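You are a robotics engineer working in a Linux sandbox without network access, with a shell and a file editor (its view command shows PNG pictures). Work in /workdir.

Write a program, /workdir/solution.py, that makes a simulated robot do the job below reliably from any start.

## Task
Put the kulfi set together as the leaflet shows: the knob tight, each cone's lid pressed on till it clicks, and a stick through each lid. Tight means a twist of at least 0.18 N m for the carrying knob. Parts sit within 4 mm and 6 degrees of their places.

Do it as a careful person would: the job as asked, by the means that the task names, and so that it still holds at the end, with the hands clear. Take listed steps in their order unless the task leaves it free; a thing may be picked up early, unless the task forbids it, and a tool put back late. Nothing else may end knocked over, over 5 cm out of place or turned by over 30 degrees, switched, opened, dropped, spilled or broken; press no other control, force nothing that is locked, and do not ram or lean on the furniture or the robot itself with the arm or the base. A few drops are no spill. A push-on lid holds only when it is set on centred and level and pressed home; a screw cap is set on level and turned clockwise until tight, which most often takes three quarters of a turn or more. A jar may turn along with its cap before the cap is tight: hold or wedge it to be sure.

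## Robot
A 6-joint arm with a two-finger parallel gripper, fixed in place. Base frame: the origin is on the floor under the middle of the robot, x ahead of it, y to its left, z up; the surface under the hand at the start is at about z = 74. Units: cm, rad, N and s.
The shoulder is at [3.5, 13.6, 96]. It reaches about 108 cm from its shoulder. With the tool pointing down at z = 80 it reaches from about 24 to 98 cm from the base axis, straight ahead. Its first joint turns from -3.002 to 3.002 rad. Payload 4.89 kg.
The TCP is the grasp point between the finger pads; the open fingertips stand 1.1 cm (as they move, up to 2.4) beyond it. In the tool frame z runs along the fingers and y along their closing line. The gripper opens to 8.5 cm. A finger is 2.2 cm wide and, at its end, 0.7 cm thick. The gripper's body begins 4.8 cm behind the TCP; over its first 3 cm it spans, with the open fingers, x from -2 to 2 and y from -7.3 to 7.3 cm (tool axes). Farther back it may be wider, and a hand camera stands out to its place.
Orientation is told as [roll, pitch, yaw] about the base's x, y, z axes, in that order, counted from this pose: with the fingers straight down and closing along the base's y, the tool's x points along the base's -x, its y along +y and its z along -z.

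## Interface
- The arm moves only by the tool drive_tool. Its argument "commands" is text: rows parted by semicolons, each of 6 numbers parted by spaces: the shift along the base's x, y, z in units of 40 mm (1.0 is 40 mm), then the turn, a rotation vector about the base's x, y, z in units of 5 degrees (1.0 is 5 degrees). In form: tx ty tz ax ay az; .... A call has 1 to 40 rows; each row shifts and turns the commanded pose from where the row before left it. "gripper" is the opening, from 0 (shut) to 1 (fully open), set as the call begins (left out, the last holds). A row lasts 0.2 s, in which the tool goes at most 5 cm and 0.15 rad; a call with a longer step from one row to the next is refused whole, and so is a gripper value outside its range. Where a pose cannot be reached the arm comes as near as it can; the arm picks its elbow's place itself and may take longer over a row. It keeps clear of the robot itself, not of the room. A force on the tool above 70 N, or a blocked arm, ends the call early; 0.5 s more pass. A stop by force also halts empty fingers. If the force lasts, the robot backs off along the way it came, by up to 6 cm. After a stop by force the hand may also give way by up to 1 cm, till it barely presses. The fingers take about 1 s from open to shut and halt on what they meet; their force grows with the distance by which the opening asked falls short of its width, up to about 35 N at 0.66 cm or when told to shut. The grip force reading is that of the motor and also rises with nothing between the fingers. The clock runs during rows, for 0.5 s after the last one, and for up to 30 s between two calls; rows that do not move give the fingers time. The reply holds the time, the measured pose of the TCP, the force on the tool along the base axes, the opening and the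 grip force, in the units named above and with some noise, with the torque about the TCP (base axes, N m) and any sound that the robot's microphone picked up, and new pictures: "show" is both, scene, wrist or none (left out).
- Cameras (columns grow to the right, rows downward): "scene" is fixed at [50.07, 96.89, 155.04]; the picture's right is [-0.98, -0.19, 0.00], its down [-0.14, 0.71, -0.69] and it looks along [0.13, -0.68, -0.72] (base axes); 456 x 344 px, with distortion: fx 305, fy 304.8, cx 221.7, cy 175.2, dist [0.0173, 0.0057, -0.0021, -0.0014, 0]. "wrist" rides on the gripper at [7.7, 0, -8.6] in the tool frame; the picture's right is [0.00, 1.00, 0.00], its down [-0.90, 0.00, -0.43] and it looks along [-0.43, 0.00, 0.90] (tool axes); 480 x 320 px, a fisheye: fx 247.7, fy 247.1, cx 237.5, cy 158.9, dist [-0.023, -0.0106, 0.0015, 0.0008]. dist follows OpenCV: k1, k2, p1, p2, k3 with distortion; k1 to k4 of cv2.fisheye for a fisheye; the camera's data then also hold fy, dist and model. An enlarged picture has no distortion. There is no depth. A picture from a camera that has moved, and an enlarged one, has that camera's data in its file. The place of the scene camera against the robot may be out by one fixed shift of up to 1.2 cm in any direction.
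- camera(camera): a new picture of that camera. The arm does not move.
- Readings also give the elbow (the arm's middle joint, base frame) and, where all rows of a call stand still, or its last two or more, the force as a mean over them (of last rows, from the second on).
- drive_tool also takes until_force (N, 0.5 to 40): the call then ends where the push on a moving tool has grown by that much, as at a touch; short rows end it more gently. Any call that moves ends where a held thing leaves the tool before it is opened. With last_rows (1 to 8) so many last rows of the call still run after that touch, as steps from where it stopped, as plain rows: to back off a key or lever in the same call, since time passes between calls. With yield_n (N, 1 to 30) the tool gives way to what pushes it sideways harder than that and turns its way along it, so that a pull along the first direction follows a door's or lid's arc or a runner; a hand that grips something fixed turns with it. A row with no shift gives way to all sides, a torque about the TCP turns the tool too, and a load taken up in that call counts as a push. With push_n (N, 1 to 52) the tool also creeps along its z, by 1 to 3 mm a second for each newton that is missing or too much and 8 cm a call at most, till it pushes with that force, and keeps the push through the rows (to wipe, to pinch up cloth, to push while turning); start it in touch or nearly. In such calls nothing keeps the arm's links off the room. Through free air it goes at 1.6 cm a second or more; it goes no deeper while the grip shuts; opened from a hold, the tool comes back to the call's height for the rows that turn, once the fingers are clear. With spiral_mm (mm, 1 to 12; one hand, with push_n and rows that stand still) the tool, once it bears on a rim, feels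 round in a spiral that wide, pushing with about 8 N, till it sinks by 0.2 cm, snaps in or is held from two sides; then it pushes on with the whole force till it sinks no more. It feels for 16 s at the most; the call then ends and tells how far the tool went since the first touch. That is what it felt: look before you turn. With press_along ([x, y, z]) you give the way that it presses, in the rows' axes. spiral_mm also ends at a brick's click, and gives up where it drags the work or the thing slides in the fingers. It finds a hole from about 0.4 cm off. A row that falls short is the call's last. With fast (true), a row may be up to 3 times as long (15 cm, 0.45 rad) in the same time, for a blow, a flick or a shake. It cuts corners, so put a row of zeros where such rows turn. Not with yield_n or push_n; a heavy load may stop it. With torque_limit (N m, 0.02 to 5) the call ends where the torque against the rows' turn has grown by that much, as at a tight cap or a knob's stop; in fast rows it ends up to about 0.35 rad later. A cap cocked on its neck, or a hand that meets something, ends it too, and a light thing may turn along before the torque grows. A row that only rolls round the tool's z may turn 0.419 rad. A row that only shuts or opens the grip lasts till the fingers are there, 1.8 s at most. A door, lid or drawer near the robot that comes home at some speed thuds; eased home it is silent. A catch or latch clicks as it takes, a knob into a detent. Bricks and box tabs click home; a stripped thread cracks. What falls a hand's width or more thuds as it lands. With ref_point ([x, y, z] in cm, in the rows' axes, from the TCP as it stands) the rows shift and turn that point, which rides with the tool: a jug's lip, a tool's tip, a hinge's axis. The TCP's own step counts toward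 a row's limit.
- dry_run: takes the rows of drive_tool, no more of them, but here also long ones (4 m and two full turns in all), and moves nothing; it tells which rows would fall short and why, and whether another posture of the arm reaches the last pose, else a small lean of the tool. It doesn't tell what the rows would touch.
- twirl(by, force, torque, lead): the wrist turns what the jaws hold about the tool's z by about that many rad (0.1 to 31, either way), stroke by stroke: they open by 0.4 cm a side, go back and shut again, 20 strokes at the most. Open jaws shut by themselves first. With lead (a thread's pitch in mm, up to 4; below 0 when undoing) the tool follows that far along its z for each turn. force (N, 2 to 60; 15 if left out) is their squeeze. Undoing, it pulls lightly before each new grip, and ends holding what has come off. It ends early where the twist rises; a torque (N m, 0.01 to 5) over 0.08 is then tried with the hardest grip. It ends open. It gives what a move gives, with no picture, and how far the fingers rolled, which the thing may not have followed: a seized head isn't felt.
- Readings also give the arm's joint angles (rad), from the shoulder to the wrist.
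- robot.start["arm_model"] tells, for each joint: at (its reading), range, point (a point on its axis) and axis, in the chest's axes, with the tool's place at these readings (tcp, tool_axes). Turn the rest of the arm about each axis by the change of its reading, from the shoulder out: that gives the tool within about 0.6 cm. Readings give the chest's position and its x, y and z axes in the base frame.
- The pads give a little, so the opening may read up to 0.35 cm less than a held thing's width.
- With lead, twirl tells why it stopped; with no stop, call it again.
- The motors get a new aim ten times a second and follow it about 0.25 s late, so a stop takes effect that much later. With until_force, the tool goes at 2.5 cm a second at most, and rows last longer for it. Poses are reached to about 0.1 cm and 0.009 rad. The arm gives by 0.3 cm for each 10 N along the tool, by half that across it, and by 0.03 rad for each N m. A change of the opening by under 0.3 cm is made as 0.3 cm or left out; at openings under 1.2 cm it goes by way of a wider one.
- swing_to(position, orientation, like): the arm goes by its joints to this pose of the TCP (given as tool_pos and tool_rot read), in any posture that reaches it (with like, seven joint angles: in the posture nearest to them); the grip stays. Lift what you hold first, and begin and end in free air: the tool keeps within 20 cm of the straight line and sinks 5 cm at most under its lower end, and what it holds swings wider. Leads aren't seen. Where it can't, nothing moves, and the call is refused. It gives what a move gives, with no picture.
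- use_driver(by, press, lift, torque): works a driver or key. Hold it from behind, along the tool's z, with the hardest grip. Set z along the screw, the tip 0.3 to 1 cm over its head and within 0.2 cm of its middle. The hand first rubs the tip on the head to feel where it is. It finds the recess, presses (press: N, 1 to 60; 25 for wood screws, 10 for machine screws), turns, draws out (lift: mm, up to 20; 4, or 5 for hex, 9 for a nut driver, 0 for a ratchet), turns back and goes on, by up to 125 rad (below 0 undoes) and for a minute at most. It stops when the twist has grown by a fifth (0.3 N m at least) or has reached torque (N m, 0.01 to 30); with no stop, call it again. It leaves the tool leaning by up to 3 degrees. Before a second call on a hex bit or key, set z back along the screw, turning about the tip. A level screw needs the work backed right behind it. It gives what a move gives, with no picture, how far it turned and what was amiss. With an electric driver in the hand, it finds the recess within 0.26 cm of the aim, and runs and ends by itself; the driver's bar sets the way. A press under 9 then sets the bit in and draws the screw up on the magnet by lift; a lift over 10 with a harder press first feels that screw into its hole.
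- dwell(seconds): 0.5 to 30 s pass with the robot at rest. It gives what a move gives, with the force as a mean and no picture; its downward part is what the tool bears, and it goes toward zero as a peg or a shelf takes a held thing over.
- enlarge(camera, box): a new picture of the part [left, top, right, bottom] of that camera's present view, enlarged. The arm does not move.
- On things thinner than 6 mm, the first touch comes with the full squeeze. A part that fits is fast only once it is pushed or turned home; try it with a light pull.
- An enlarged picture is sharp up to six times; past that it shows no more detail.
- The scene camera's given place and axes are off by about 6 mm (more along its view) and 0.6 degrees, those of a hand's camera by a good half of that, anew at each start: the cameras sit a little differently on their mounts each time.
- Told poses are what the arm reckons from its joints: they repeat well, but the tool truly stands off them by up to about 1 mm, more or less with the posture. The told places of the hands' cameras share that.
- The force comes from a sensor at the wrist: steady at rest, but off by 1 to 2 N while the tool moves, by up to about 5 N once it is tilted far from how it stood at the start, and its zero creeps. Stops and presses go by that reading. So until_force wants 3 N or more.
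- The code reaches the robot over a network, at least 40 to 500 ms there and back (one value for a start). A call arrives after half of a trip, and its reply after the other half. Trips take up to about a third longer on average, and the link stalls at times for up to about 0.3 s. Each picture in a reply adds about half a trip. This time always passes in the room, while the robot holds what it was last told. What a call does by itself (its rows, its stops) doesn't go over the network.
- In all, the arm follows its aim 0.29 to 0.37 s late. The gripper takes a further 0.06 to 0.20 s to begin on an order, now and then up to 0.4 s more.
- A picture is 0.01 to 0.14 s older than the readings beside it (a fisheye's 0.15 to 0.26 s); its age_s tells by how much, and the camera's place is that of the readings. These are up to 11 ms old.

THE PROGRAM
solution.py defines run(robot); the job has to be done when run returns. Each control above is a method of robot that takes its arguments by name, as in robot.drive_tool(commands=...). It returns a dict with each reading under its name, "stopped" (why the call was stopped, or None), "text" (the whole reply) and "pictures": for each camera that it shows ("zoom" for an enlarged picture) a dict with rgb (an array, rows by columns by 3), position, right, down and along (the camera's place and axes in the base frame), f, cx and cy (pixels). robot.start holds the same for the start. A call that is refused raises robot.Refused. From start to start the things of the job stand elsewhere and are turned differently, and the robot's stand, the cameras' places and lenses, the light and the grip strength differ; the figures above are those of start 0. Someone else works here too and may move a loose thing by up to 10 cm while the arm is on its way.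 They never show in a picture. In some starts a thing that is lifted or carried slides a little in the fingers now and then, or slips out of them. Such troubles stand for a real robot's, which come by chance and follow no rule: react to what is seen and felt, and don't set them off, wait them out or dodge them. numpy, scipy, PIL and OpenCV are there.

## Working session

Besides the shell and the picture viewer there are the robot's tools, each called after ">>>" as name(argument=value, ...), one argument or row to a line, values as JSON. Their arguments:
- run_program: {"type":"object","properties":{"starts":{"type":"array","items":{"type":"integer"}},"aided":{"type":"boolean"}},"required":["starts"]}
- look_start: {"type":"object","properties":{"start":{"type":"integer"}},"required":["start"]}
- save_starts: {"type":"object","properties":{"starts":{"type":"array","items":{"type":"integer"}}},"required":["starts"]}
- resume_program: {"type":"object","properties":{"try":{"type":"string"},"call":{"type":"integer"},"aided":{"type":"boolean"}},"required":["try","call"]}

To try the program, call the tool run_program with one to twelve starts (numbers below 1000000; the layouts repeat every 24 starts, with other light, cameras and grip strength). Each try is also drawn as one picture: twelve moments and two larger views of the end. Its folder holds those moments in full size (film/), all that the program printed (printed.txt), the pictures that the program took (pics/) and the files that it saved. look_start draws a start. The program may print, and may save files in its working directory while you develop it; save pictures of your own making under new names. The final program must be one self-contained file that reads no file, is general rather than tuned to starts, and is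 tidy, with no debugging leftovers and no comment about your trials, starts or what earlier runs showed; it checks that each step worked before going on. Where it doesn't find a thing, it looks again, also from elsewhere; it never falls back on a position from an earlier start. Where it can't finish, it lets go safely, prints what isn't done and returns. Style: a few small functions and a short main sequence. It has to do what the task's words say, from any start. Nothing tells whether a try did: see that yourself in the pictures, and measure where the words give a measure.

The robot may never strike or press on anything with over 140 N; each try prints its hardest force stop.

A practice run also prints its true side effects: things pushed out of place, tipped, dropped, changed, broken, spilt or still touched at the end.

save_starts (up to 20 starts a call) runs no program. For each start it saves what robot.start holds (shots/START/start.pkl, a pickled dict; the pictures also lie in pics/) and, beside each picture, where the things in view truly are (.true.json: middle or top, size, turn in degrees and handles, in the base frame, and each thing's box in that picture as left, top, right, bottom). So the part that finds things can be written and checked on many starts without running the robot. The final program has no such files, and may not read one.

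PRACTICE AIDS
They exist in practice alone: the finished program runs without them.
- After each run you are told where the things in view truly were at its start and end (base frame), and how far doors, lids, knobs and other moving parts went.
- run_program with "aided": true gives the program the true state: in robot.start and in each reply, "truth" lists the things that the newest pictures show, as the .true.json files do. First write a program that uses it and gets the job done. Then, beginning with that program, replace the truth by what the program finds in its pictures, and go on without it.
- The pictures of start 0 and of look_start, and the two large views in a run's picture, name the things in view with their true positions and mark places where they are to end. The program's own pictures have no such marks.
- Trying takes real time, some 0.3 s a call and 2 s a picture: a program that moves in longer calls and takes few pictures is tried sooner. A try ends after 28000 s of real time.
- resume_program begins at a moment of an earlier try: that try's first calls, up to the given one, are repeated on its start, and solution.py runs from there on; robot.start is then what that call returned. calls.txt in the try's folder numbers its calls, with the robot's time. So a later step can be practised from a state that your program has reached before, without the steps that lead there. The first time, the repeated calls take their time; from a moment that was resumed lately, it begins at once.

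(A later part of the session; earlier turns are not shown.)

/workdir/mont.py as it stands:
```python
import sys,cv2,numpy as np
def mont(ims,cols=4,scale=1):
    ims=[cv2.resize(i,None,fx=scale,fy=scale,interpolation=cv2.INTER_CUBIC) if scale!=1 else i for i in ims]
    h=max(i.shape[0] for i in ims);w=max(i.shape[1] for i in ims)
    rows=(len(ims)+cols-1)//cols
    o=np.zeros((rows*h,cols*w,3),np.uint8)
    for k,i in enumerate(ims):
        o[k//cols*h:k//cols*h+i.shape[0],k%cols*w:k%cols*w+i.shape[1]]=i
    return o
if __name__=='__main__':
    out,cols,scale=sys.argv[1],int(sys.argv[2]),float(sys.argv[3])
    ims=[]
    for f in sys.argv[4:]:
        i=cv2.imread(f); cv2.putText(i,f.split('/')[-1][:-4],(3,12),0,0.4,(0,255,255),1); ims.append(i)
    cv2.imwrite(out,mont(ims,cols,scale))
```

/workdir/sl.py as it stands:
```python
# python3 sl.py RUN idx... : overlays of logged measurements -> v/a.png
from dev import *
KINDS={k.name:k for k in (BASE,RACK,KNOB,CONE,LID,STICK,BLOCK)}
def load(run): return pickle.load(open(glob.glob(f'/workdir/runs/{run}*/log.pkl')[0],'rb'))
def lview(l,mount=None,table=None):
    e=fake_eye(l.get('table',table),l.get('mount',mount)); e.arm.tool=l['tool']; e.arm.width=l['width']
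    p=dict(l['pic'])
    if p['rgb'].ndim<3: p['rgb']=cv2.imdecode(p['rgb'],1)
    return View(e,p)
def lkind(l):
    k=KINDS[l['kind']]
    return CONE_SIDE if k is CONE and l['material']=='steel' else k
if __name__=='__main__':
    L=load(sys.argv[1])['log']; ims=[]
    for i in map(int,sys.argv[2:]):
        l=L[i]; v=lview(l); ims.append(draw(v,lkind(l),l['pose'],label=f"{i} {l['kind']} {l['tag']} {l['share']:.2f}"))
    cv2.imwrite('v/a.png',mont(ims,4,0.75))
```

View /workdir/v/a.png

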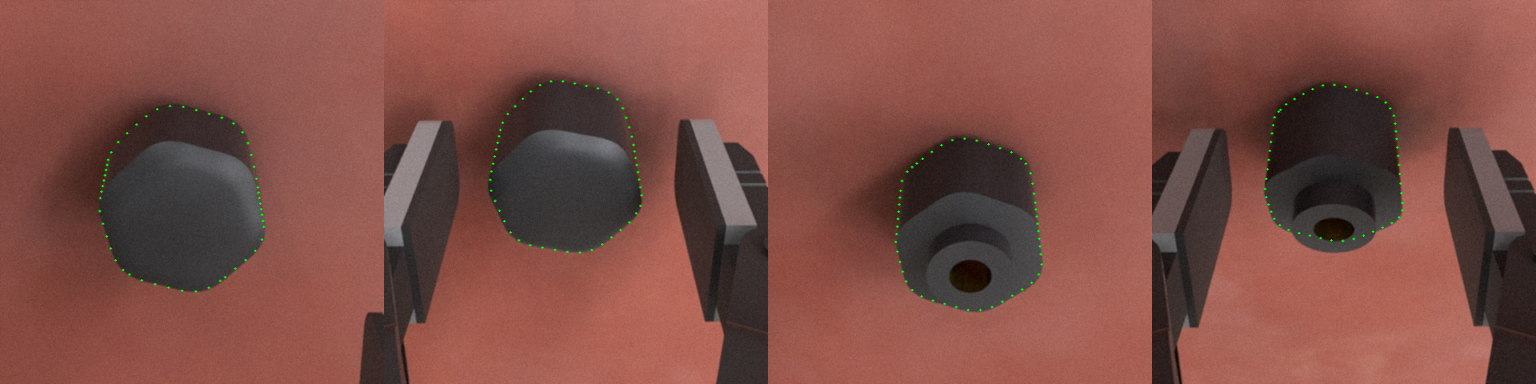

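```bash
cd /workdir && ls && wc -l src/*.py dbg.py dev.py sl.py
```

```text
c1.py
dbg.py
dev.py
e1.py
e2.py
e3.py
e4.py
e5.py
e6.py
e7.py
e8.py
fix1.npy
geo.py
lib0.py
m1.py
m2.py
mont.py
pics
runs
shots
showlog.py
sl.py
solution.py
src
start0
t1.py
t2.py
t3.py
t4.py
t5.py
v
  143 src/a_arm.py
   77 src/b_parts.py
  164 src/c_eye.py
   77 src/d_find.py
   75 src/e_plan.py
  293 src/f_job.py
   65 dbg.py
   27 dev.py
   17 sl.py
  938 total
```

```bash
cd /workdir && cat src/a_arm.py src/b_parts.py src/c_eye.py
```

```text
"""Puts the kulfi set together: rack, knob, six cones, six lids, six sticks. Units: cm, rad, N."""
from dataclasses import dataclass, replace
from itertools import product

import cv2
import numpy as np
from numpy.linalg import inv, norm
from scipy import ndimage
from scipy.spatial.transform import Rotation

TABLE = 74.0
DOWN = np.diag([-1.0, 1.0, -1.0, 1.0])  # the tool's axes with the fingers straight down


class Trouble(Exception):
    """A step did not work."""


# ---------------------------------------------------------------- poses, as 4 x 4 matrices

def shift(x=0.0, y=0.0, z=0.0):
    pose = np.eye(4)
    pose[:3, 3] = x, y, z
    return pose


def turn(x=0.0, y=0.0, z=0.0):
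    pose = np.eye(4)
    pose[:3, :3] = cv2.Rodrigues(np.array([x, y, z], float))[0]
    return pose


def nudge(six):
    return shift(*six[:3]) @ turn(*six[3:])


def gap(start, end):
    """The shift and the rotation vector, in base axes, from one pose to another."""
    return np.r_[end[:3, 3] - start[:3, 3], Rotation.from_matrix(end[:3, :3] @ start[:3, :3].T).as_rotvec()]


def moved(pose, points):
    return np.asarray(points, float) @ pose[:3, :3].T + pose[:3, 3]


def apart(one, other):
    return norm(one[:2, 3] - other[:2, 3])


def upright(pose):
    return pose[2, 2] > 0.97


# ---------------------------------------------------------------- the arm

AXIS, SHOULDER, REACH = 6.0, 96.0, 80.9      # first joint's x, shoulder's z, usable length of both long links
SIDE, WRIST, HAND = 13.3, 10.0, 24.2         # the wrist's offsets, out to the TCP


def posture(tool):
    """Pan, the forearm's end (outward, up) and the three wrist angles that give a tool pose."""
    x, y, z = moved(tool, (0, 0, -HAND)) - (AXIS, 0, 0)
    out = np.sqrt(max(x * x + y * y - SIDE ** 2, 0))
    pan = np.arctan2(y, x) - np.arctan2(SIDE, out)
    pitch, side, spin = Rotation.from_matrix((turn(z=-pan) @ tool @ DOWN)[:3, :3]).as_euler('YXZ')
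    return np.array([pan, out - WRIST * np.cos(pitch), z + WRIST * np.sin(pitch), pitch, side, spin])


def tool_pose(pan, out, up, pitch, side, spin):
    return (shift(AXIS) @ turn(z=pan) @ shift(out, SIDE, up) @ turn(y=pitch) @ shift(WRIST)
            @ turn(x=side) @ turn(z=spin) @ shift(z=-HAND) @ DOWN)


def reachable(tool):
    _, out, up, pitch, side, spin = posture(tool)
    return out > 12 and np.hypot(out, up - SHOULDER) < REACH and max(abs(pitch), abs(side)) < 1.3 and abs(spin) < 2.9


def raised(tool, height):
    """The pose lifted to a height, and drawn in as far as the arm's reach needs."""
    joints = posture(shift(z=max(height - tool[2, 3], 0)) @ tool)
    joints[1] = min(joints[1], np.sqrt(REACH ** 2 - (joints[2] - SHOULDER) ** 2))
    return tool_pose(*joints)


def fingertip(width):
    """How far the fingertips stand beyond the TCP."""
    return np.interp(width, (0, 2.8, 4.3, 6, 8.5), (2.42, 2.38, 2.21, 1.92, 1.1))


class Arm:
    """Moves the hand and keeps the last readings."""

    def __init__(self, robot):
        self.robot = robot
        self.read(robot.start)
        self.aim = self.tool

    def read(self, reply):
        self.reply, self.width, self.force = reply, reply['width'], np.array(reply['ft_force'])
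        self.tool = shift(*reply['tool_pos']) @ DOWN
        self.tool[:3, :3] = Rotation.from_euler('xyz', reply['tool_rot']).as_matrix() @ DOWN[:3, :3]

    def drive(self, path, rest=2, **options):
        """Runs through close poses, then rests for some rows. Tells whether it was stopped."""
        path = [self.aim, *path]
        rows = [gap(a, b) / np.repeat((4, np.radians(5)), 3) for a, b in zip(path, path[1:])] + [np.zeros(6)] * rest
        for first in range(0, len(rows), 40):
            text = ';'.join(' '.join(f'{value:.5f}' for value in row) for row in rows[first:first + 40])
            self.read(self.robot.drive_tool(commands=text, **options))
            if self.reply['stopped']:
                self.aim = self.tool
                return True
        self.aim = path[-1]
        if norm(self.force) < 4:  # unloaded, the measured pose shows where the commanded one lies
            error = gap(self.aim, self.tool) / 3
            self.aim = shift(*error[:3]) @ self.aim @ turn(*self.aim[:3, :3].T @ error[3:])
        return False

    def path(self, goals, step):
        poses = [self.aim]
        for goal in goals:
            start, end = posture(poses[-1]), posture(goal)
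            swing = abs(end - start)[[0, 3, 4, 5]]
            length = max(norm(gap(poses[-1], goal)[:3]), swing @ (85, 26, 24, 0) + norm((end - start)[1:3]))
            count = int(max(length / step, swing.sum() / 0.14)) + 1
            poses += [tool_pose(*joints) for joints in np.linspace(start, end, count + 1)[1:]]
        return poses[1:]

    def move(self, *goals, step=3.5):
        if self.drive(self.path(goals, step)):
            raise Trouble(self.reply['stopped'])

    def travel(self, goal, height):
        """Goes up to a height, across, and down to the goal."""
        self.move(raised(self.aim, height), raised(goal, height), goal)

    def feel(self, goal, force=4.0, step=0.3):
        """Goes toward the goal until something is touched. Tells whether it was."""
        return self.drive(self.path([goal], step), until_force=force)

    def grip(self, width):
        self.drive([], rest=7, gripper=min(width / 8.5, 1))


# ---------------------------------------------------------------- the parts, each with its foot at z = 0

def ring(radius, z, x=0.0, y=0.0):
    angles = np.linspace(0, 2 * np.pi, 32, endpoint=False)
    return np.c_[x + radius * np.cos(angles), y + radius * np.sin(angles), np.full(32, z)]


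def plate(length, width, corner, z):
    return np.vstack([ring(corner, z, i * (length / 2 - corner), j * (width / 2 - corner))
                      for i, j in product((-1, 1), (-1, 1))])


# How well a pixel fits a material, from log(green / red), log(green / blue) and log(green),
# each counted from the table top's own, which takes out the light and the camera's colour cast.
MATERIALS = {
    'table': lambda a, b, light: 1.7 - np.hypot(a, b) / 0.2,
    'steel': lambda a, b, light: 1.1 - np.hypot(a - 0.48, b + 0.12) / 0.45,
    'dark': lambda a, b, light: np.minimum(1.4 - np.hypot(a - 0.5, b + 0.14) / 0.25, 2 - light / 0.35),
    'shade': lambda a, b, light: 0.7 - light / 1.5,
    'teal': lambda a, b, light: (a - 0.35) / 0.75,
    'orange': lambda a, b, light: (b - 0.5 * a) / 0.65,
    'wood': lambda a, b, light: np.minimum((b + 0.3 * a - 0.02) / 0.13, 2 - abs(a - 0.3) / 0.15),
    'bamboo': lambda a, b, light: 1.2 - np.hypot(a - 0.33, b - 0.4) / 0.45,
}


@dataclass(frozen=True, eq=False)
class Kind:
    name: str
    material: str         # what lies inside its outlines
    outlines: list        # corner points of convex bodies: the first is solid, the others are holes in it
    bulk: list            # upright cylinders that enclose it: x, y, top, radius
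    turns: int = 24       # in how many directions it is the same
    grip: float = 0.0     # the height on its axis where it is gripped
    pad: float = 0.0      # how far beyond the TCP that point is to lie
    floor: float = 0.15   # the height that the fingertips stay above
    width: float = 0.0    # how wide it is there
    opening: float = 0.0  # how far the fingers open for it


HOLES = [(0, -4.4), (0, 4.4), (-6.2, -4.4), (6.2, -4.4), (-6.2, 4.4), (6.2, 4.4)]
SOCKETS = list(product((-4, 0, 4), (-2, 2)))

BASE = Kind('base', 'steel', [plate(21.0, 17.0, 2.0, 1.0)],
            [(x, y, 1.0, 5.5) for x, y in HOLES] + [(0, 0, 10.3, 1.0)], turns=2)
BLOCK = Kind('block', 'wood', [np.r_[plate(12, 6.4, 0.6, 0), plate(12, 6.4, 0.6, 3)]],
             [(x, 0, 3.0, 4.0) for x in (-3.5, 0, 3.5)], turns=2)
RACK = Kind('rack', 'teal', [np.r_[plate(19.66, 15.64, 2.0, 3.9), plate(19.66, 15.64, 2.0, 4.2)]]
            + [ring(1.85, 4.05, x, y) for x, y in HOLES], [(x, y, 4.2, 4.6) for x, y in HOLES] + [(0, 0, 7.9, 1.3)],
            turns=2, grip=6.6, pad=0.8, width=2.25, opening=5.5)
KNOB = Kind('knob', 'steel', [np.r_[ring(1.5, 0), ring(1.5, 2.9)]], [(0, 0, 3.0, 1.6)],
            grip=2.1, pad=1.2, width=3.0, opening=5.0)
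CONE = Kind('cone', 'shade', [ring(2.05, 8.2)], [(0, 0, 8.2, 2.2)], grip=8.0, pad=0.0, width=4.2, opening=6.0)
LID = Kind('lid', 'orange', [np.r_[ring(2.5, 0), ring(2.5, 0.95), ring(2.35, 1.1)]],
           [(0, 0, 1.1, 2.6), (0, 0, 2.0, 0.7)], grip=1.6, pad=2.0, floor=1.2, width=1.4, opening=3.0)
STICK = Kind('stick', 'bamboo', [np.r_[ring(0.1, 0), ring(0.2, 0.15), ring(0.2, 14)]], [(0, 0, 14, 0.5)],
             grip=12.7, pad=0.5, width=0.4, opening=2.2)
CONE_SIDE = replace(CONE, material='steel', outlines=[np.r_[ring(1.2, 0), ring(2.0, 8.2)]])
CONE_LYING = shift(-4.1, 0, 1.35) @ turn(y=np.radians(84.4))

# Where each part's foot belongs, from the foot of the base.
SEATS = {RACK: [shift(z=1.0)], KNOB: [shift(z=8.9)], CONE: [shift(x, y, 1.0) for x, y in HOLES],
         LID: [shift(x, y, 8.4) for x, y in HOLES], STICK: [shift(x, y, 1.4) for x, y in HOLES]}


@dataclass(eq=False)
class Thing:
    kind: Kind
    pose: np.ndarray

    def cylinders(self):
        """Upright cylinders that enclose it as it stands or lies: x, y, top, radius."""
        lean = norm(self.pose[:2, 2])
        return [(*moved(self.pose, (x, y, z)) + (0, 0, radius * lean), radius) for x, y, top, radius in self.kind.bulk
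                for z in ([top] if upright(self.pose) else np.linspace(0, top, 9))]


# ---------------------------------------------------------------- measuring in the wrist camera's pictures

def camera_pose(picture):
    pose = shift(*picture['position'])
    pose[:3, :3] = Rotation.from_matrix(np.c_[picture['right'], picture['down'], picture['along']]).as_matrix()
    return pose


def pixels(picture, points):
    """Where points, given in the camera's axes, lie in its picture."""
    x, y, z = np.moveaxis(points, -1, 0)
    scale = 1 / np.maximum(z, 1e-3)
    if picture.get('model') == 'fisheye':
        off = np.hypot(x, y) + 1e-9
        angle = np.arctan2(off, z)
        scale = angle * np.polyval([*picture['dist'][::-1], 1], angle ** 2) / off
    return picture['cx'] + picture['f'] * scale * x, picture['cy'] + picture.get('fy', picture['f']) * scale * y


def silhouette(corners):
    """Evenly spaced points on a convex body's outline with the outward normals, in the camera's axes."""
    loop = corners[cv2.convexHull((corners[:, :2] / corners[:, 2:]).astype(np.float32), returnPoints=False)[:, 0]]
    sides = np.roll(loop, -1, 0) - loop
    ends = np.cumsum(norm(sides, axis=1))
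    along = np.linspace(0, ends[-1], int(ends[-1] * 2) + 24, endpoint=False)
    side = np.searchsorted(ends, along, 'right')
    points = loop[side] + sides[side] * (1 - (ends[side] - along) / norm(sides[side], axis=1))[:, None]
    normals = np.cross(sides[side], points)
    return points, normals / norm(normals, axis=1, keepdims=True)


class View:
    """One picture of the wrist camera."""

    def __init__(self, eye, picture):
        self.eye, self.picture, self.maps = eye, picture, {}
        self.tool, self.width, self.told = eye.arm.tool, eye.arm.width, camera_pose(picture)

    @property
    def camera(self):
        return self.told @ self.eye.mount

    def likeness(self, material, points):
        """How much like a material the picture is, from 0 to 1, at points in the camera's axes."""
        if material not in self.maps:
            rgb = cv2.GaussianBlur(self.picture['rgb'].astype(np.float32), (0, 0), 0.7)
            red, green, blue = np.moveaxis(np.log((rgb + 8) / (self.eye.table_colour + 8)), -1, 0)
            self.maps[material] = np.clip(MATERIALS[material](green - red, green - blue, green), 0, 1)
        return ndimage.map_coordinates(self.maps[material], pixels(self.picture, points)[::-1], order=1, mode='nearest')

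    def shows(self, points):
        """Which points, in the camera's axes, are in the picture and not behind the fingers."""
        column, row = pixels(self.picture, points)
        rows, columns = self.picture['rgb'].shape[:2]
        inside = (column > 2) & (column < columns - 3) & (row > 2) & (row < rows - 3)
        inside &= points[..., 2] > 0.55 * norm(points, axis=-1)
        mount = inv(self.tool) @ self.camera
        (x, y, z), (x0, _, z0) = np.moveaxis(moved(mount, points), -1, 0), mount[:3, 3]
        share = np.minimum((fingertip(self.width) + 0.15 - z0) / np.maximum(z - z0, 1e-3), 1)
        x, y = x0 + share * (x - x0), share * y
        return inside & ~((x < 1.3) & ((abs(y) > self.width / 2 - 0.1) | (x < -5)))

    def edges(self, kind, pose, span):
        """Points of a part's outline, the normals of the planes in which edges are seen near them, and their strength."""
        found = []
        for index, corners in enumerate(kind.outlines):
            points, normals = silhouette(moved(inv(self.camera) @ pose, corners))
            pixel = np.median(norm(points, axis=1)) / self.picture['f']
            offsets = np.linspace(-1, 1, 41) * max(span, 3 * pixel)
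            spacing = offsets[1] - offsets[0]
            profile = self.likeness(kind.material, points[:, None] + offsets[:, None] * normals[:, None])
            blur = max(pixel, spacing, 0.02) / spacing
            fall = ndimage.gaussian_filter1d(profile, blur, order=1, mode='nearest') * blur * (3 if index else -3)
            best = np.clip((fall * np.exp(-(offsets / offsets[0]) ** 2)).argmax(1), 1, 39)
            before, strength, after = (fall[np.arange(len(best)), best + k] for k in (-1, 0, 1))
            offset = offsets[best] + spacing * np.clip((after - before) / (4 * strength - 2 * (before + after) + 1e-9), -1, 1)
            planes = normals - points * (offset / (points ** 2).sum(1))[:, None]
            found.append(np.c_[points, planes, strength, np.full(len(best), pixel)][self.shows(points)])
        found = np.vstack(found)
        return found[:, :3], found[:, 3:6], found[:, 6], found[:, 7]


def fit(views, kind, guess, slack, axes=np.eye(4), mount_slack=(0,) * 6, spans=(0.9, 0.6, 0.3, 0.15, 0.12)):
    """Fits a part's outlines to the pictures. Gives its pose and the share of the outlines that was found.

    The slacks tell how far the part (about its grip point, along the axes given) and the camera's mount
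    may be out in shift and turn. A last unknown takes up the blur, which makes all edges seem a little wider.
    """
    eye, frame = views[0].eye, axes.copy()
    frame[:3, 3] = moved(guess, (0, 0, kind.grip))
    mount, slack, change, pose = eye.mount, np.r_[slack, mount_slack, 0.015], np.zeros(13), guess
    for span in spans:
        rows, misses, clear, near = [], [], [], []
        for view in views:
            points, planes, strength, pixel = view.edges(kind, pose, span)
            to_frame = inv(frame @ nudge((change * slack)[:6])) @ view.camera
            facing = planes @ to_frame[:3, :3].T
            rows.append(np.c_[facing, np.cross(moved(to_frame, points), facing),
                              -planes, -np.cross(points, planes), np.ones(len(points))])
            misses.append((planes * points).sum(1) + change[12] * slack[12])
            clear.append(strength > 0.12)
            near.append(np.maximum(1.2 * pixel, 0.09))
        rows, misses, clear, near = (np.concatenate(each) for each in (rows, misses, clear, near))
        rows, rest, start = rows * slack, misses, change
        for scale in np.geomspace(span, span / 3, 6):
            weighted = rows.T * clear / (1 + (rest / scale) ** 2) ** 2 / scale ** 2
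            change = np.linalg.solve(weighted @ rows + np.eye(13), weighted @ (rows @ start - misses))
            rest = misses + rows @ (change - start)
        pose = frame @ nudge((change * slack)[:6]) @ inv(frame) @ guess
        eye.mount = mount @ nudge((change * slack)[6:12])
    return pose, (clear & (abs(rest) < near)).sum() / max(len(rest), 20)


FLAT = (1, 1, 0, 0, 0, 0.1)                    # the slack of a thing that rests on the table
FREE = (0.5, 0.5, 0.3, 0.04, 0.04, 0.03)       # of one that may also stand high or lean
IN_HAND = (0.5, 0.08, 0.4, 0.02, 0.12, 0.02)   # of one between the fingers, in the tool's axes


class Eye:
    """The wrist camera."""

    def __init__(self, arm):
        self.arm, self.mount, self.table_colour = arm, np.eye(4), None
        self.lens = arm.robot.start['pictures']['wrist']
        self.on_tool = inv(arm.tool) @ camera_pose(self.lens)

    def wide(self):
        return View(self, self.arm.robot.camera(camera='wrist')['pictures']['wrist'])

    def zoom(self, kind, pose):
        """An enlarged picture of the place where a part is expected."""
        points = moved(inv(self.arm.tool @ self.on_tool) @ pose, kind.outlines[0])
        corners = np.c_[pixels(self.lens, points)]
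        margin = 1.5 * self.lens['f'] / norm(points, axis=1).min()
        size = self.lens['rgb'].shape[1::-1]
        box = np.clip([corners.min(0) - margin, corners.max(0) + margin], 0, size).astype(int)
        if min(box[1] - box[0]) < 20:
            raise Trouble(f'the {kind.name} is out of sight')
        return View(self, self.arm.robot.enlarge(camera='wrist', box=box.ravel().tolist())['pictures']['zoom'])

    def measure(self, kind, guess, slack, axes=np.eye(4), least=0.45):
        """Looks closely at a part and gives its pose."""
        view = self.zoom(kind, guess)
        pose, share = max((fit([view], kind, guess, slack, axes, spans=spans)
                           for spans in ((0.3, 0.2, 0.12), (1.2, 0.8, 0.5, 0.3, 0.2, 0.12))), key=lambda result: result[1])
        if share < least:
            raise Trouble(f'the {kind.name} is not where it was expected')
        return pose

    def calibrate(self, base):
        """Looks at the base from all round to learn how the camera sits on the hand. Gives the base's pose."""
        x, y = base[:2, 3]
        views = []
        for spin, height, side in ((0, 32, -9), (0, 32, 9), (1.6, 24, 0), (0, 20, 0), (-1.6, 24, 0), (-2.5, 30, 0)):
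            goal = shift(x, y, TABLE) @ turn(z=np.arctan2(y, x - AXIS) + spin) @ shift(1, side) @ DOWN
            self.arm.travel(raised(goal, TABLE + height), TABLE + 20)
            views.append(self.zoom(BASE, base))
        base, share = fit(views, BASE, base, FLAT, mount_slack=(0.5,) * 3 + (0.01,) * 3, spans=(1.5, 1, 0.6, 0.3, 0.15, 0.12))
        if share < 0.8:
            self.mount = np.eye(4)
            raise Trouble('the pictures of the base do not agree')
        return base
```

```bash
cd /workdir && cat src/d_find.py src/e_plan.py src/f_job.py
```

```text
# ---------------------------------------------------------------- finding things on the table

CELL = 0.4
GRID = np.stack(np.meshgrid(np.arange(20, 120, CELL), np.arange(-48, 100, CELL), [0.0], indexing='ij'), -1)[:, :, 0]
# Where the table is looked over from: distance, bearing and outward lean of the hand.
LOOKOUTS = [(36, -0.35, 0), (36, 0.3, 0), (40, 0.95, 0), (60, 0.8, 0), (60, 0.28, 0), (60, -0.25, 0),
            (80, -0.25, 0.17), (80, 0.1, 0.17), (80, 0.45, 0.17), (80, 0.8, 0.17)]


def overhead(views, material, height):
    """A map of the table: how much like a material the pictures are at a height above it."""
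    total, weights = 0, 1e-12
    for view in views:
        points = moved(inv(view.camera), GRID + (0, 0, TABLE + height))
        weight = view.shows(points) / norm(points, axis=-1) ** 4
        total, weights = total + weight * view.likeness(material, points), weights + weight
    return (total / weights).astype(np.float32)


def spots(chart, outline, yaws, allowed, least):
    """The poses on the table, best first, at which a map is filled inside an outline and empty around it."""
    radius = norm(outline[:, :2], axis=1).max()
    half = int((radius + 2.4) / CELL)
    scores = []
    for yaw in yaws:
        inside = np.zeros((2 * half + 1,) * 2, np.uint8)
        corners = np.int32(16 * (moved(turn(z=yaw), outline)[:, 1::-1] / CELL + half))
        cv2.fillConvexPoly(inside, cv2.convexHull(corners), 1, shift=4)
        around = ndimage.binary_dilation(inside, iterations=4) & ~ndimage.binary_dilation(inside)
        scores.append(cv2.filter2D(chart, -1, inside / inside.sum() - 2 * around / around.sum()))
    score, best = np.max(scores, 0) * allowed, np.argmax(scores, 0)
    while score.max() > least:
        cell = np.unravel_index(score.argmax(), score.shape)
        yield shift(*GRID[cell][:2], TABLE) @ turn(z=yaws[best[cell]])
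        score[norm(GRID - GRID[cell], axis=-1) < radius + 2] = 0


def covered(things, margin):
    """The cells of the map that lie under some things."""
    cells = np.zeros(GRID.shape[:2], bool)
    for x, y, _, radius in (cylinder for thing in things for cylinder in thing.cylinders()):
        cells |= np.hypot(GRID[..., 0] - x, GRID[..., 1] - y) < radius + margin
    return cells


class Survey:
    """Pictures of the whole table and what they show."""

    def __init__(self, views):
        self.views = views
        self.bare = overhead(views, 'table', 0)
        labels, _ = ndimage.label(ndimage.binary_opening(self.bare > 0.25, iterations=3))
        largest = labels == np.bincount(labels[labels > 0]).argmax()
        self.top = ndimage.binary_fill_holes(ndimage.binary_closing(largest, iterations=8))

    def walls(self, things):
        """Cylinders that stand for the leaflet and the walls: whatever ends the table top is taken to rise steeply."""
        off = ~(self.top | covered(things, 2.0)) & (GRID[..., 0] > 45)
        near = (off & (ndimage.distance_transform_edt(off) * CELL < 16))[::6, ::6]
        tops = TABLE + 2.0 * CELL * np.cumsum(off, 0)
        return np.c_[GRID[::6, ::6][near, :2], tops[::6, ::6][near], np.ones(near.sum())]

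    def find(self, kind, material, height, count, others=(), rest=np.eye(4), least=0.38):
        """The parts of one kind that rest in one way on the table, away from some other things."""
        yaws = np.arange(0, 2 * np.pi, 0.13)[:49 if not upright(rest) else 25 if kind.turns == 2 else 1]
        allowed = ~covered(others, 0.5) & (self.top | (kind in (BASE, RACK)))
        found = spots(overhead(self.views, material, height), moved(rest, kind.outlines[0]), yaws, allowed, least)
        look = replace(kind, material=material)
        return [fit(self.views, look, pose @ rest, FLAT)[0] for _, pose in zip(range(count), found)]

    def free_spot(self, things):
        """The bare place within easy reach that lies farthest from everything."""
        room = ndimage.distance_transform_edt((self.bare > 0.6) & ~covered(things, 1.0))
        room *= abs(np.hypot(GRID[..., 0] - AXIS, GRID[..., 1]) - 58) < 22
        return shift(*GRID[np.unravel_index(room.argmax(), room.shape)][:2], TABLE)


# ---------------------------------------------------------------- choosing how to hold a part

LEANS = np.radians([0, 8, -8, 16, -16, 24, -24, 32, -32, 40, -40, 48, -48, 56, -56])
HOVER = 7.0


def hand_balls(tool, width):
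    """Balls that enclose the fingers, the hand, its camera and the wrist: x, y, z, radius."""
    tip, half = fingertip(width), width / 2
    balls = [(x, side * (half + 0.35), tip - 0.4, 0.4) for x in (-0.75, 0, 0.75) for side in (-1, 1)]
    balls += [(x, side * (half + 0.7), tip - back, 0.75) for x in (-0.45, 0.45) for side in (-1, 1) for back in (1.3, 2.4, 3.5)]
    balls += [(0, side * (half + 1.2), z, 2.0) for side in (-1, 1) for z in (-3.8, -6.3)]
    balls += [(0, 0, -7, 2.8), (0, 0, -11, 4.2), (0, 0, -15, 4.4), (0, 0, -20, 4.6), (0, 0, -HAND, 6.0),
              (8.4, 0, -10, 2.6), (5.5, 0, -13, 2.0), (-5, 0, -10.5, 2.8)]
    balls = np.array(balls)
    pan, out, up = posture(tool)[:3]
    wrist = moved(shift(AXIS) @ turn(z=pan), [(out, side, up) for side in (-1, 6, SIDE)])
    return np.r_[np.c_[moved(tool, balls[:, :3]), balls[:, 3]], np.c_[wrist, (6.2,) * 3]]


def clearance(tool, width, cylinders):
    """How far the hand stays from some upright cylinders and, but for the fingers, from the table."""
    balls = hand_balls(tool, width)
    beside = norm(balls[:, None, :2] - cylinders[:, :2], axis=2) - cylinders[:, 3]
    above = balls[:, None, 2] - cylinders[:, 2]
    gaps = np.hypot(np.maximum(beside, 0), np.maximum(above, 0)).min(1, initial=99)
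    return (np.minimum(gaps, balls[:, 2] - TABLE + 9 * (balls[:, 3] < 1)) - balls[:, 3]).min()


def best_of(tools, width, cylinders):
    """The merit and the pose of the best hand pose. What clears upright cylinders can also be left straight up."""
    best = -np.inf, None
    for tool in tools:
        if reachable(tool) and reachable(shift(z=HOVER) @ tool):
            room = clearance(tool, width, cylinders)
            merit = min(room, 1.5) - 0.1 * abs(posture(tool)[5])
            if room > 0.25 and merit > best[0]:
                best = merit, tool
    return best


def alike(kind, pose):
    """All poses in which a part is the same as in this one."""
    return [pose @ turn(z=2 * np.pi * k / kind.turns) for k in range(kind.turns)]


def grasps(thing, lean):
    """Hand poses that close level on a part's axis and lean from it by an angle."""
    kind = thing.kind
    floor = TABLE + (kind.floor if upright(thing.pose) else 0.08)
    for pose in alike(replace(kind, turns=max(kind.turns, 4)), thing.pose):
        tool = pose @ shift(z=kind.grip) @ turn(y=-lean) @ DOWN @ shift(z=-kind.pad)
        lowest = moved(tool, [(x, 0, fingertip(kind.width)) for x in (-1.1, 1.1)])[:, 2].min()
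        if abs(tool[2, 1]) < 0.1 and tool[2, 2] < -0.3:
            yield shift(z=max(floor - lowest, 0)) @ tool


def setting_down(kind, held, goal, cylinders):
    """The merit and the best pose of the hand when a held part is at its goal."""
    return best_of([pose @ inv(held) for pose in alike(kind, goal)], kind.opening, cylinders)


def choose_grasp(thing, goal, cylinders, leans):
    """The hand pose for taking a part that also lets it be put at its goal, or None."""
    best = -np.inf, None
    for lean in leans:
        if best[0] > 3 - 3 * abs(lean):
            break
        merit, tool = best_of(grasps(thing, lean), thing.kind.opening, cylinders)
        if tool is not None:
            merit += setting_down(thing.kind, inv(tool) @ thing.pose, goal, cylinders)[0] - 3 * abs(lean)
            best = max(best, (merit, tool), key=lambda option: option[0])
    return best[1]


# ---------------------------------------------------------------- the job

CLEAR = TABLE + 17.0  # a level above everything that stands on the table


class Job:
    """What is where, and the steps that the parts have in common."""

    def __init__(self, robot):
        self.arm = Arm(robot)
        self.eye = Eye(self.arm)
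        self.base = self.survey = self.walls = None
        self.loose = []                   # the things on the table
        self.fitted = []                  # the kind and the seat of each part that is in its place
        self.kind = self.held = None      # the part in the hand and its pose in the tool's axes

    def assembly(self):
        return [Thing(BASE, self.base)] + [Thing(kind, self.base @ seat) for kind, seat in self.fitted]

    def missing(self, kind):
        return len(SEATS[kind]) - sum(other is kind for other, _ in self.fitted) - (self.kind is kind)

    def obstacles(self, but=None):
        things = [thing for thing in self.assembly() + self.loose if thing is not but]
        return np.r_[[cylinder for thing in things for cylinder in thing.cylinders()], self.walls]

    def travel(self, goal):
        """Takes the hand to a pose, keeping it and its load above everything on the way."""
        hang = 3.0 if self.kind is None else max(norm(self.held[:3, 3]) + 2.0 * (self.kind is RACK), 3.0)
        self.arm.travel(goal, CLEAR + hang)

    def look_around(self):
        """Looks over the whole table and finds the base and every loose part."""
        views = []
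        if self.kind is None:
            self.arm.move(raised(self.arm.aim, CLEAR + 3))
            self.arm.grip(8.5)
        for distance, bearing, lean in LOOKOUTS:
            self.travel(shift(AXIS) @ turn(z=bearing) @ shift(distance, 0, TABLE + 34) @ turn(y=-lean) @ DOWN)
            views.append(self.eye.wide())
        if self.eye.table_colour is None:
            self.eye.table_colour = np.median([view.picture['rgb'][40:190, 120:360] for view in views[:6]], (0, 1, 2))
        self.survey = Survey(views)
        self.find_base()
        self.find_parts()
        self.walls = self.survey.walls(self.assembly() + self.loose)

    def find_base(self):
        if self.fitted:
            found = [shift(z=-1) @ pose for pose in self.survey.find(RACK, 'teal', 5.0, 1, rest=shift(z=1), least=0.2)]
        else:
            found = self.survey.find(BASE, 'steel', 1.0, 1)
        if not found:
            raise Trouble('the base is not to be seen')
        if self.base is None:
            self.base = self.eye.calibrate(found[0])
        else:
            self.base = min(alike(BASE, found[0]), key=lambda pose: norm(gap(self.base, pose)[3:]))

    def find_parts(self):
        self.loose = []

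        def find(kind, material, height, look=None, **how):
            count = (self.missing(kind) if kind in SEATS else 1) - sum(thing.kind is kind for thing in self.loose)
            if count > 0:
                poses = self.survey.find(look or kind, material, height, count, self.assembly() + self.loose, **how)
                self.loose += [Thing(kind, pose) for pose in poses]

        find(RACK, 'teal', 4.0)
        find(BLOCK, 'wood', 2.5, least=0.15)
        for block in [thing for thing in self.loose if thing.kind is BLOCK]:
            fits = [fit(self.survey.views, STICK, block.pose @ shift(x, y, 0.5), LEANING, spans=(0.6, 0.4, 0.2)) for x, y in SOCKETS]
            fits = sorted(fits, key=lambda result: -result[1])[:self.missing(STICK)]
            self.loose += [Thing(STICK, stood_up(STICK, pose)) for pose, share in fits if share > 0.25]
        find(LID, 'orange', 1.0, least=0.3)
        find(CONE, 'dark', 8.2)
        find(KNOB, 'dark', 1.8)
        find(CONE, 'steel', 2.3, look=CONE_SIDE, rest=CONE_LYING)

    def measure(self, thing):
        """The pose of a loose part, from close by."""
        if thing.kind is STICK and upright(thing.pose):
            return stood_up(STICK, self.eye.measure(STICK, thing.pose, LEANING, least=0.3))
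        look = CONE_SIDE if thing.kind is CONE and not upright(thing.pose) else thing.kind
        return self.eye.measure(look, thing.pose, FLAT, least=0.35)

    def pick(self, thing, tool):
        """Takes a part with a hand pose, after looking from above and again just before the fingers close."""
        arm, kind = self.arm, thing.kind
        offset = inv(thing.pose) @ tool
        arm.move(raised(arm.aim, CLEAR + 3))
        arm.grip(kind.opening)
        self.travel(shift(z=HOVER) @ tool)
        thing.pose = self.measure(thing)
        tool = thing.pose @ offset
        arm.move(shift(z=HOVER - 1) @ tool)
        if arm.feel(tool, force=6.0, step=0.5):
            raise Trouble(f'the hand met something on its way to the {kind.name}')
        pose = self.measure(thing)
        if apart(pose @ offset, tool) > 0.45:
            raise Trouble(f'the {kind.name} has moved')
        arm.grip(0)
        self.loose.remove(thing)
        self.kind, self.held = kind, inv(arm.tool) @ pose
        self.held[1, 3] = 0
        if not kind.width * 0.5 < arm.width < kind.width + 0.5:
            self.let_go()
            raise Trouble(f'the fingers did not close on the {kind.name}')
        self.load = arm.width
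        arm.move(shift(z=4) @ tool, step=1.5)

    def check_hold(self):
        if self.kind and self.arm.width < self.load * 0.5:
            name, self.kind = self.kind.name, None
            raise Trouble(f'the {name} slipped out of the fingers')

    def let_go(self):
        kind, self.kind = self.kind, None
        self.arm.grip(min(self.arm.width + 1.2, kind.opening))

    def fetch(self, kind, goal):
        """Takes the nearest part of a kind. One that cannot go straight to its goal is first set down in a free place."""
        for thing in sorted((thing for thing in self.loose if thing.kind is kind),
                            key=lambda thing: (not upright(thing.pose), apart(thing.pose, shift(AXIS)))):
            cylinders = self.obstacles(but=thing)
            leans = LEANS if not upright(thing.pose) else LEANS[LEANS > -0.3]
            tool = choose_grasp(thing, goal, cylinders, leans[:1] if kind is KNOB else leans)
            if tool is not None:
                return self.pick(thing, tool)
            spot = self.survey.free_spot(self.assembly() + self.loose)
            tool = choose_grasp(thing, spot, cylinders, leans) if kind is not STICK else None
            if tool is not None:
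                self.pick(thing, tool)
                self.put_down(spot)
                return self.fetch(kind, goal)
        raise Trouble(f'no {kind.name} is in sight and in reach')

    def carry(self, goal, height):
        """Brings the held part to a height above its goal and sees how it lies in the fingers."""
        tool = setting_down(self.kind, self.held, goal, self.obstacles())[1]
        if tool is None:
            raise Trouble(f'there is no room to put the {self.kind.name}')
        self.travel(shift(z=height) @ tool)
        self.check_hold()
        self.held = inv(self.arm.tool) @ self.eye.measure(self.kind, self.arm.tool @ self.held, IN_HAND, self.arm.tool, least=0.3)

    def lower(self, goal, free, depth=0.6):
        """Sets the held part straight down on its goal, by touch from a height on. Gives how far above it it stopped."""
        arm, pose = self.arm, self.arm.tool @ self.held
        if self.kind.turns == 2:
            goal = min(alike(self.kind, goal), key=lambda other: norm(gap(pose, other)[3:]))
        else:
            goal = shift(*goal[:3, 3]) @ turn(z=np.arctan2(pose[1, 0] - pose[0, 1], pose[0, 0] + pose[1, 1]))
        tool = goal @ inv(self.held)
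        arm.move(shift(z=max(arm.tool[2, 3] - tool[2, 3], free)) @ tool, shift(z=free) @ tool, step=2.0)
        touched = arm.feel(shift(z=-depth) @ tool)
        self.check_hold()
        if not touched:
            raise Trouble(f'the {self.kind.name} met nothing')
        return arm.tool[2, 3] - tool[2, 3]

    def put_down(self, spot):
        """Stands the held part on the table."""
        kind = self.kind
        self.carry(spot, 4.0)
        self.lower(spot, 2.0)
        self.loose.append(Thing(kind, stood_up(kind, self.arm.tool @ self.held, TABLE)))
        self.let_go()

    def check_base(self):
        """Finds the base anew by the rack on it."""
        self.base = shift(z=-1) @ self.eye.measure(RACK, shift(z=1) @ self.base, FLAT, least=0.3)

    def confirm(self, kind, seat, slack=FREE, within=0.35):
        """Draws the hand back and checks that a part is in its place."""
        goal = self.base @ seat
        self.arm.move(shift(z=HOVER) @ self.arm.aim)
        pose = self.eye.measure(kind, goal, slack, least=0.3)
        if norm(gap(goal, pose)[:3]) > within or pose[2, 2] < np.cos(0.09):
            raise Trouble(f'the {kind.name} is not in its place')
        self.fitted.append((kind, seat))
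        return pose

    def recover(self):
        """Backs off after a trouble and looks at everything anew."""
        self.arm.drive([], rest=3)
        if self.kind and self.arm.width < self.load * 0.5:
            self.kind = None
        if self.kind is RACK:  # it hides the table from the camera
            self.put_down(self.survey.free_spot(self.assembly() + self.loose))
        self.look_around()


LEANING = (0.5, 0.5, 0, 0.03, 0.03, 0)


def stood_up(kind, pose, foot=None):
    """The upright pose with the same grip point and heading."""
    x, y, z = moved(pose, (0, 0, kind.grip))
    return shift(x, y, z - kind.grip if foot is None else foot) @ turn(z=np.arctan2(pose[1, 0], pose[0, 0]))


def seat_rack(job, seat):
    goal = job.base @ seat
    job.carry(goal, 11.0)
    if abs(job.lower(goal, 10.2)) > 0.4:
        raise Trouble('the rack did not go down the post')
    job.let_go()
    job.confirm(RACK, seat)


def screw_knob(job, seat):
    arm = job.arm
    job.carry(job.base @ seat, 6.0)
    job.check_base()
    if not 0.3 < job.lower(job.base @ seat, 2.5) < 1.1:
        raise Trouble('the knob did not go onto the thread')
    job.kind = None
    for _ in range(5):
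        arm.read(arm.robot.twirl(by=31, lead=1.25, torque=0.27))
        arm.aim = arm.tool
        if 'rose to the torque' in arm.reply['text']:
            break
    else:
        raise Trouble('the knob does not get tight')
    job.confirm(KNOB, seat)


def stand_cone(job, seat):
    job.carry(job.base @ seat, 9.5)
    job.check_base()
    if abs(job.lower(job.base @ seat, 4.5)) > 0.5:
        raise Trouble('the cone did not go into its hole')
    job.let_go()
    job.confirm(CONE, seat, within=0.45)


def press_lid(job, seat):
    arm = job.arm
    job.carry(job.base @ seat, 9.0)
    goal = job.eye.measure(CONE, job.base @ seat @ shift(z=-7.4), FLAT, least=0.3) @ shift(z=7.4)
    if job.lower(goal, 2.0) > 1.3:
        raise Trouble('the lid did not go onto its cone')
    job.kind = None
    arm.grip(2.1)
    presses = [pose @ shift(z=1.1 + fingertip(2.1)) @ DOWN for pose in alike(LID, goal)]
    press = max(presses, key=lambda tool: tool[:3, 0] @ arm.tool[:3, 0])
    arm.move(shift(z=1.5) @ arm.aim, shift(z=1.5) @ press, step=1.0)
    arm.feel(shift(z=-0.3) @ press)
    unloaded = arm.force[2]
    while 'snap' not in str(arm.reply.get('heard')):
        if arm.force[2] - unloaded > 55 or arm.aim[2, 3] < press[2, 3] - 3.5:
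            raise Trouble('the lid did not click')
        arm.drive(arm.path([shift(z=-0.25) @ arm.aim], 0.13))
    job.confirm(LID, seat, within=0.45)


def push_stick(job, seat):
    job.carry(job.base @ seat, 11.5)
    goal = job.eye.measure(LID, job.base @ seat @ shift(z=7.0), FLAT) @ shift(z=-7.0)
    if abs(job.lower(goal, 10.0, depth=1.0)) > 1.0:
        raise Trouble('the stick did not go through its lid')
    job.let_go()
    job.arm.move(shift(z=HOVER) @ job.arm.aim)
    job.fitted.append((STICK, seat))


def install(job, kind, seat, finish):
    """Fetches a part and fits it. After a trouble it looks at everything anew and tries again."""
    for attempt in range(8):
        try:
            if attempt or job.survey is None:
                job.recover()
            if job.kind is None:
                job.fetch(kind, job.base @ seat)
            return finish(job, seat)
        except Trouble as trouble:
            print(f'{kind.name}: {trouble}')
    raise Trouble(f'a {kind.name} could not be fitted')


def run(robot):
    job = Job(robot)
    try:
        for kind, finish in ((RACK, seat_rack), (KNOB, screw_knob), (CONE, stand_cone), (LID, press_lid), (STICK, push_stick)):
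            for seat in SEATS[kind]:
                install(job, kind, seat, finish)
        print('The kulfi set is put together.')
    except Trouble as trouble:
        print(f'Not done: {trouble}.')
    job.arm.move(raised(job.arm.aim, TABLE + 34))
```

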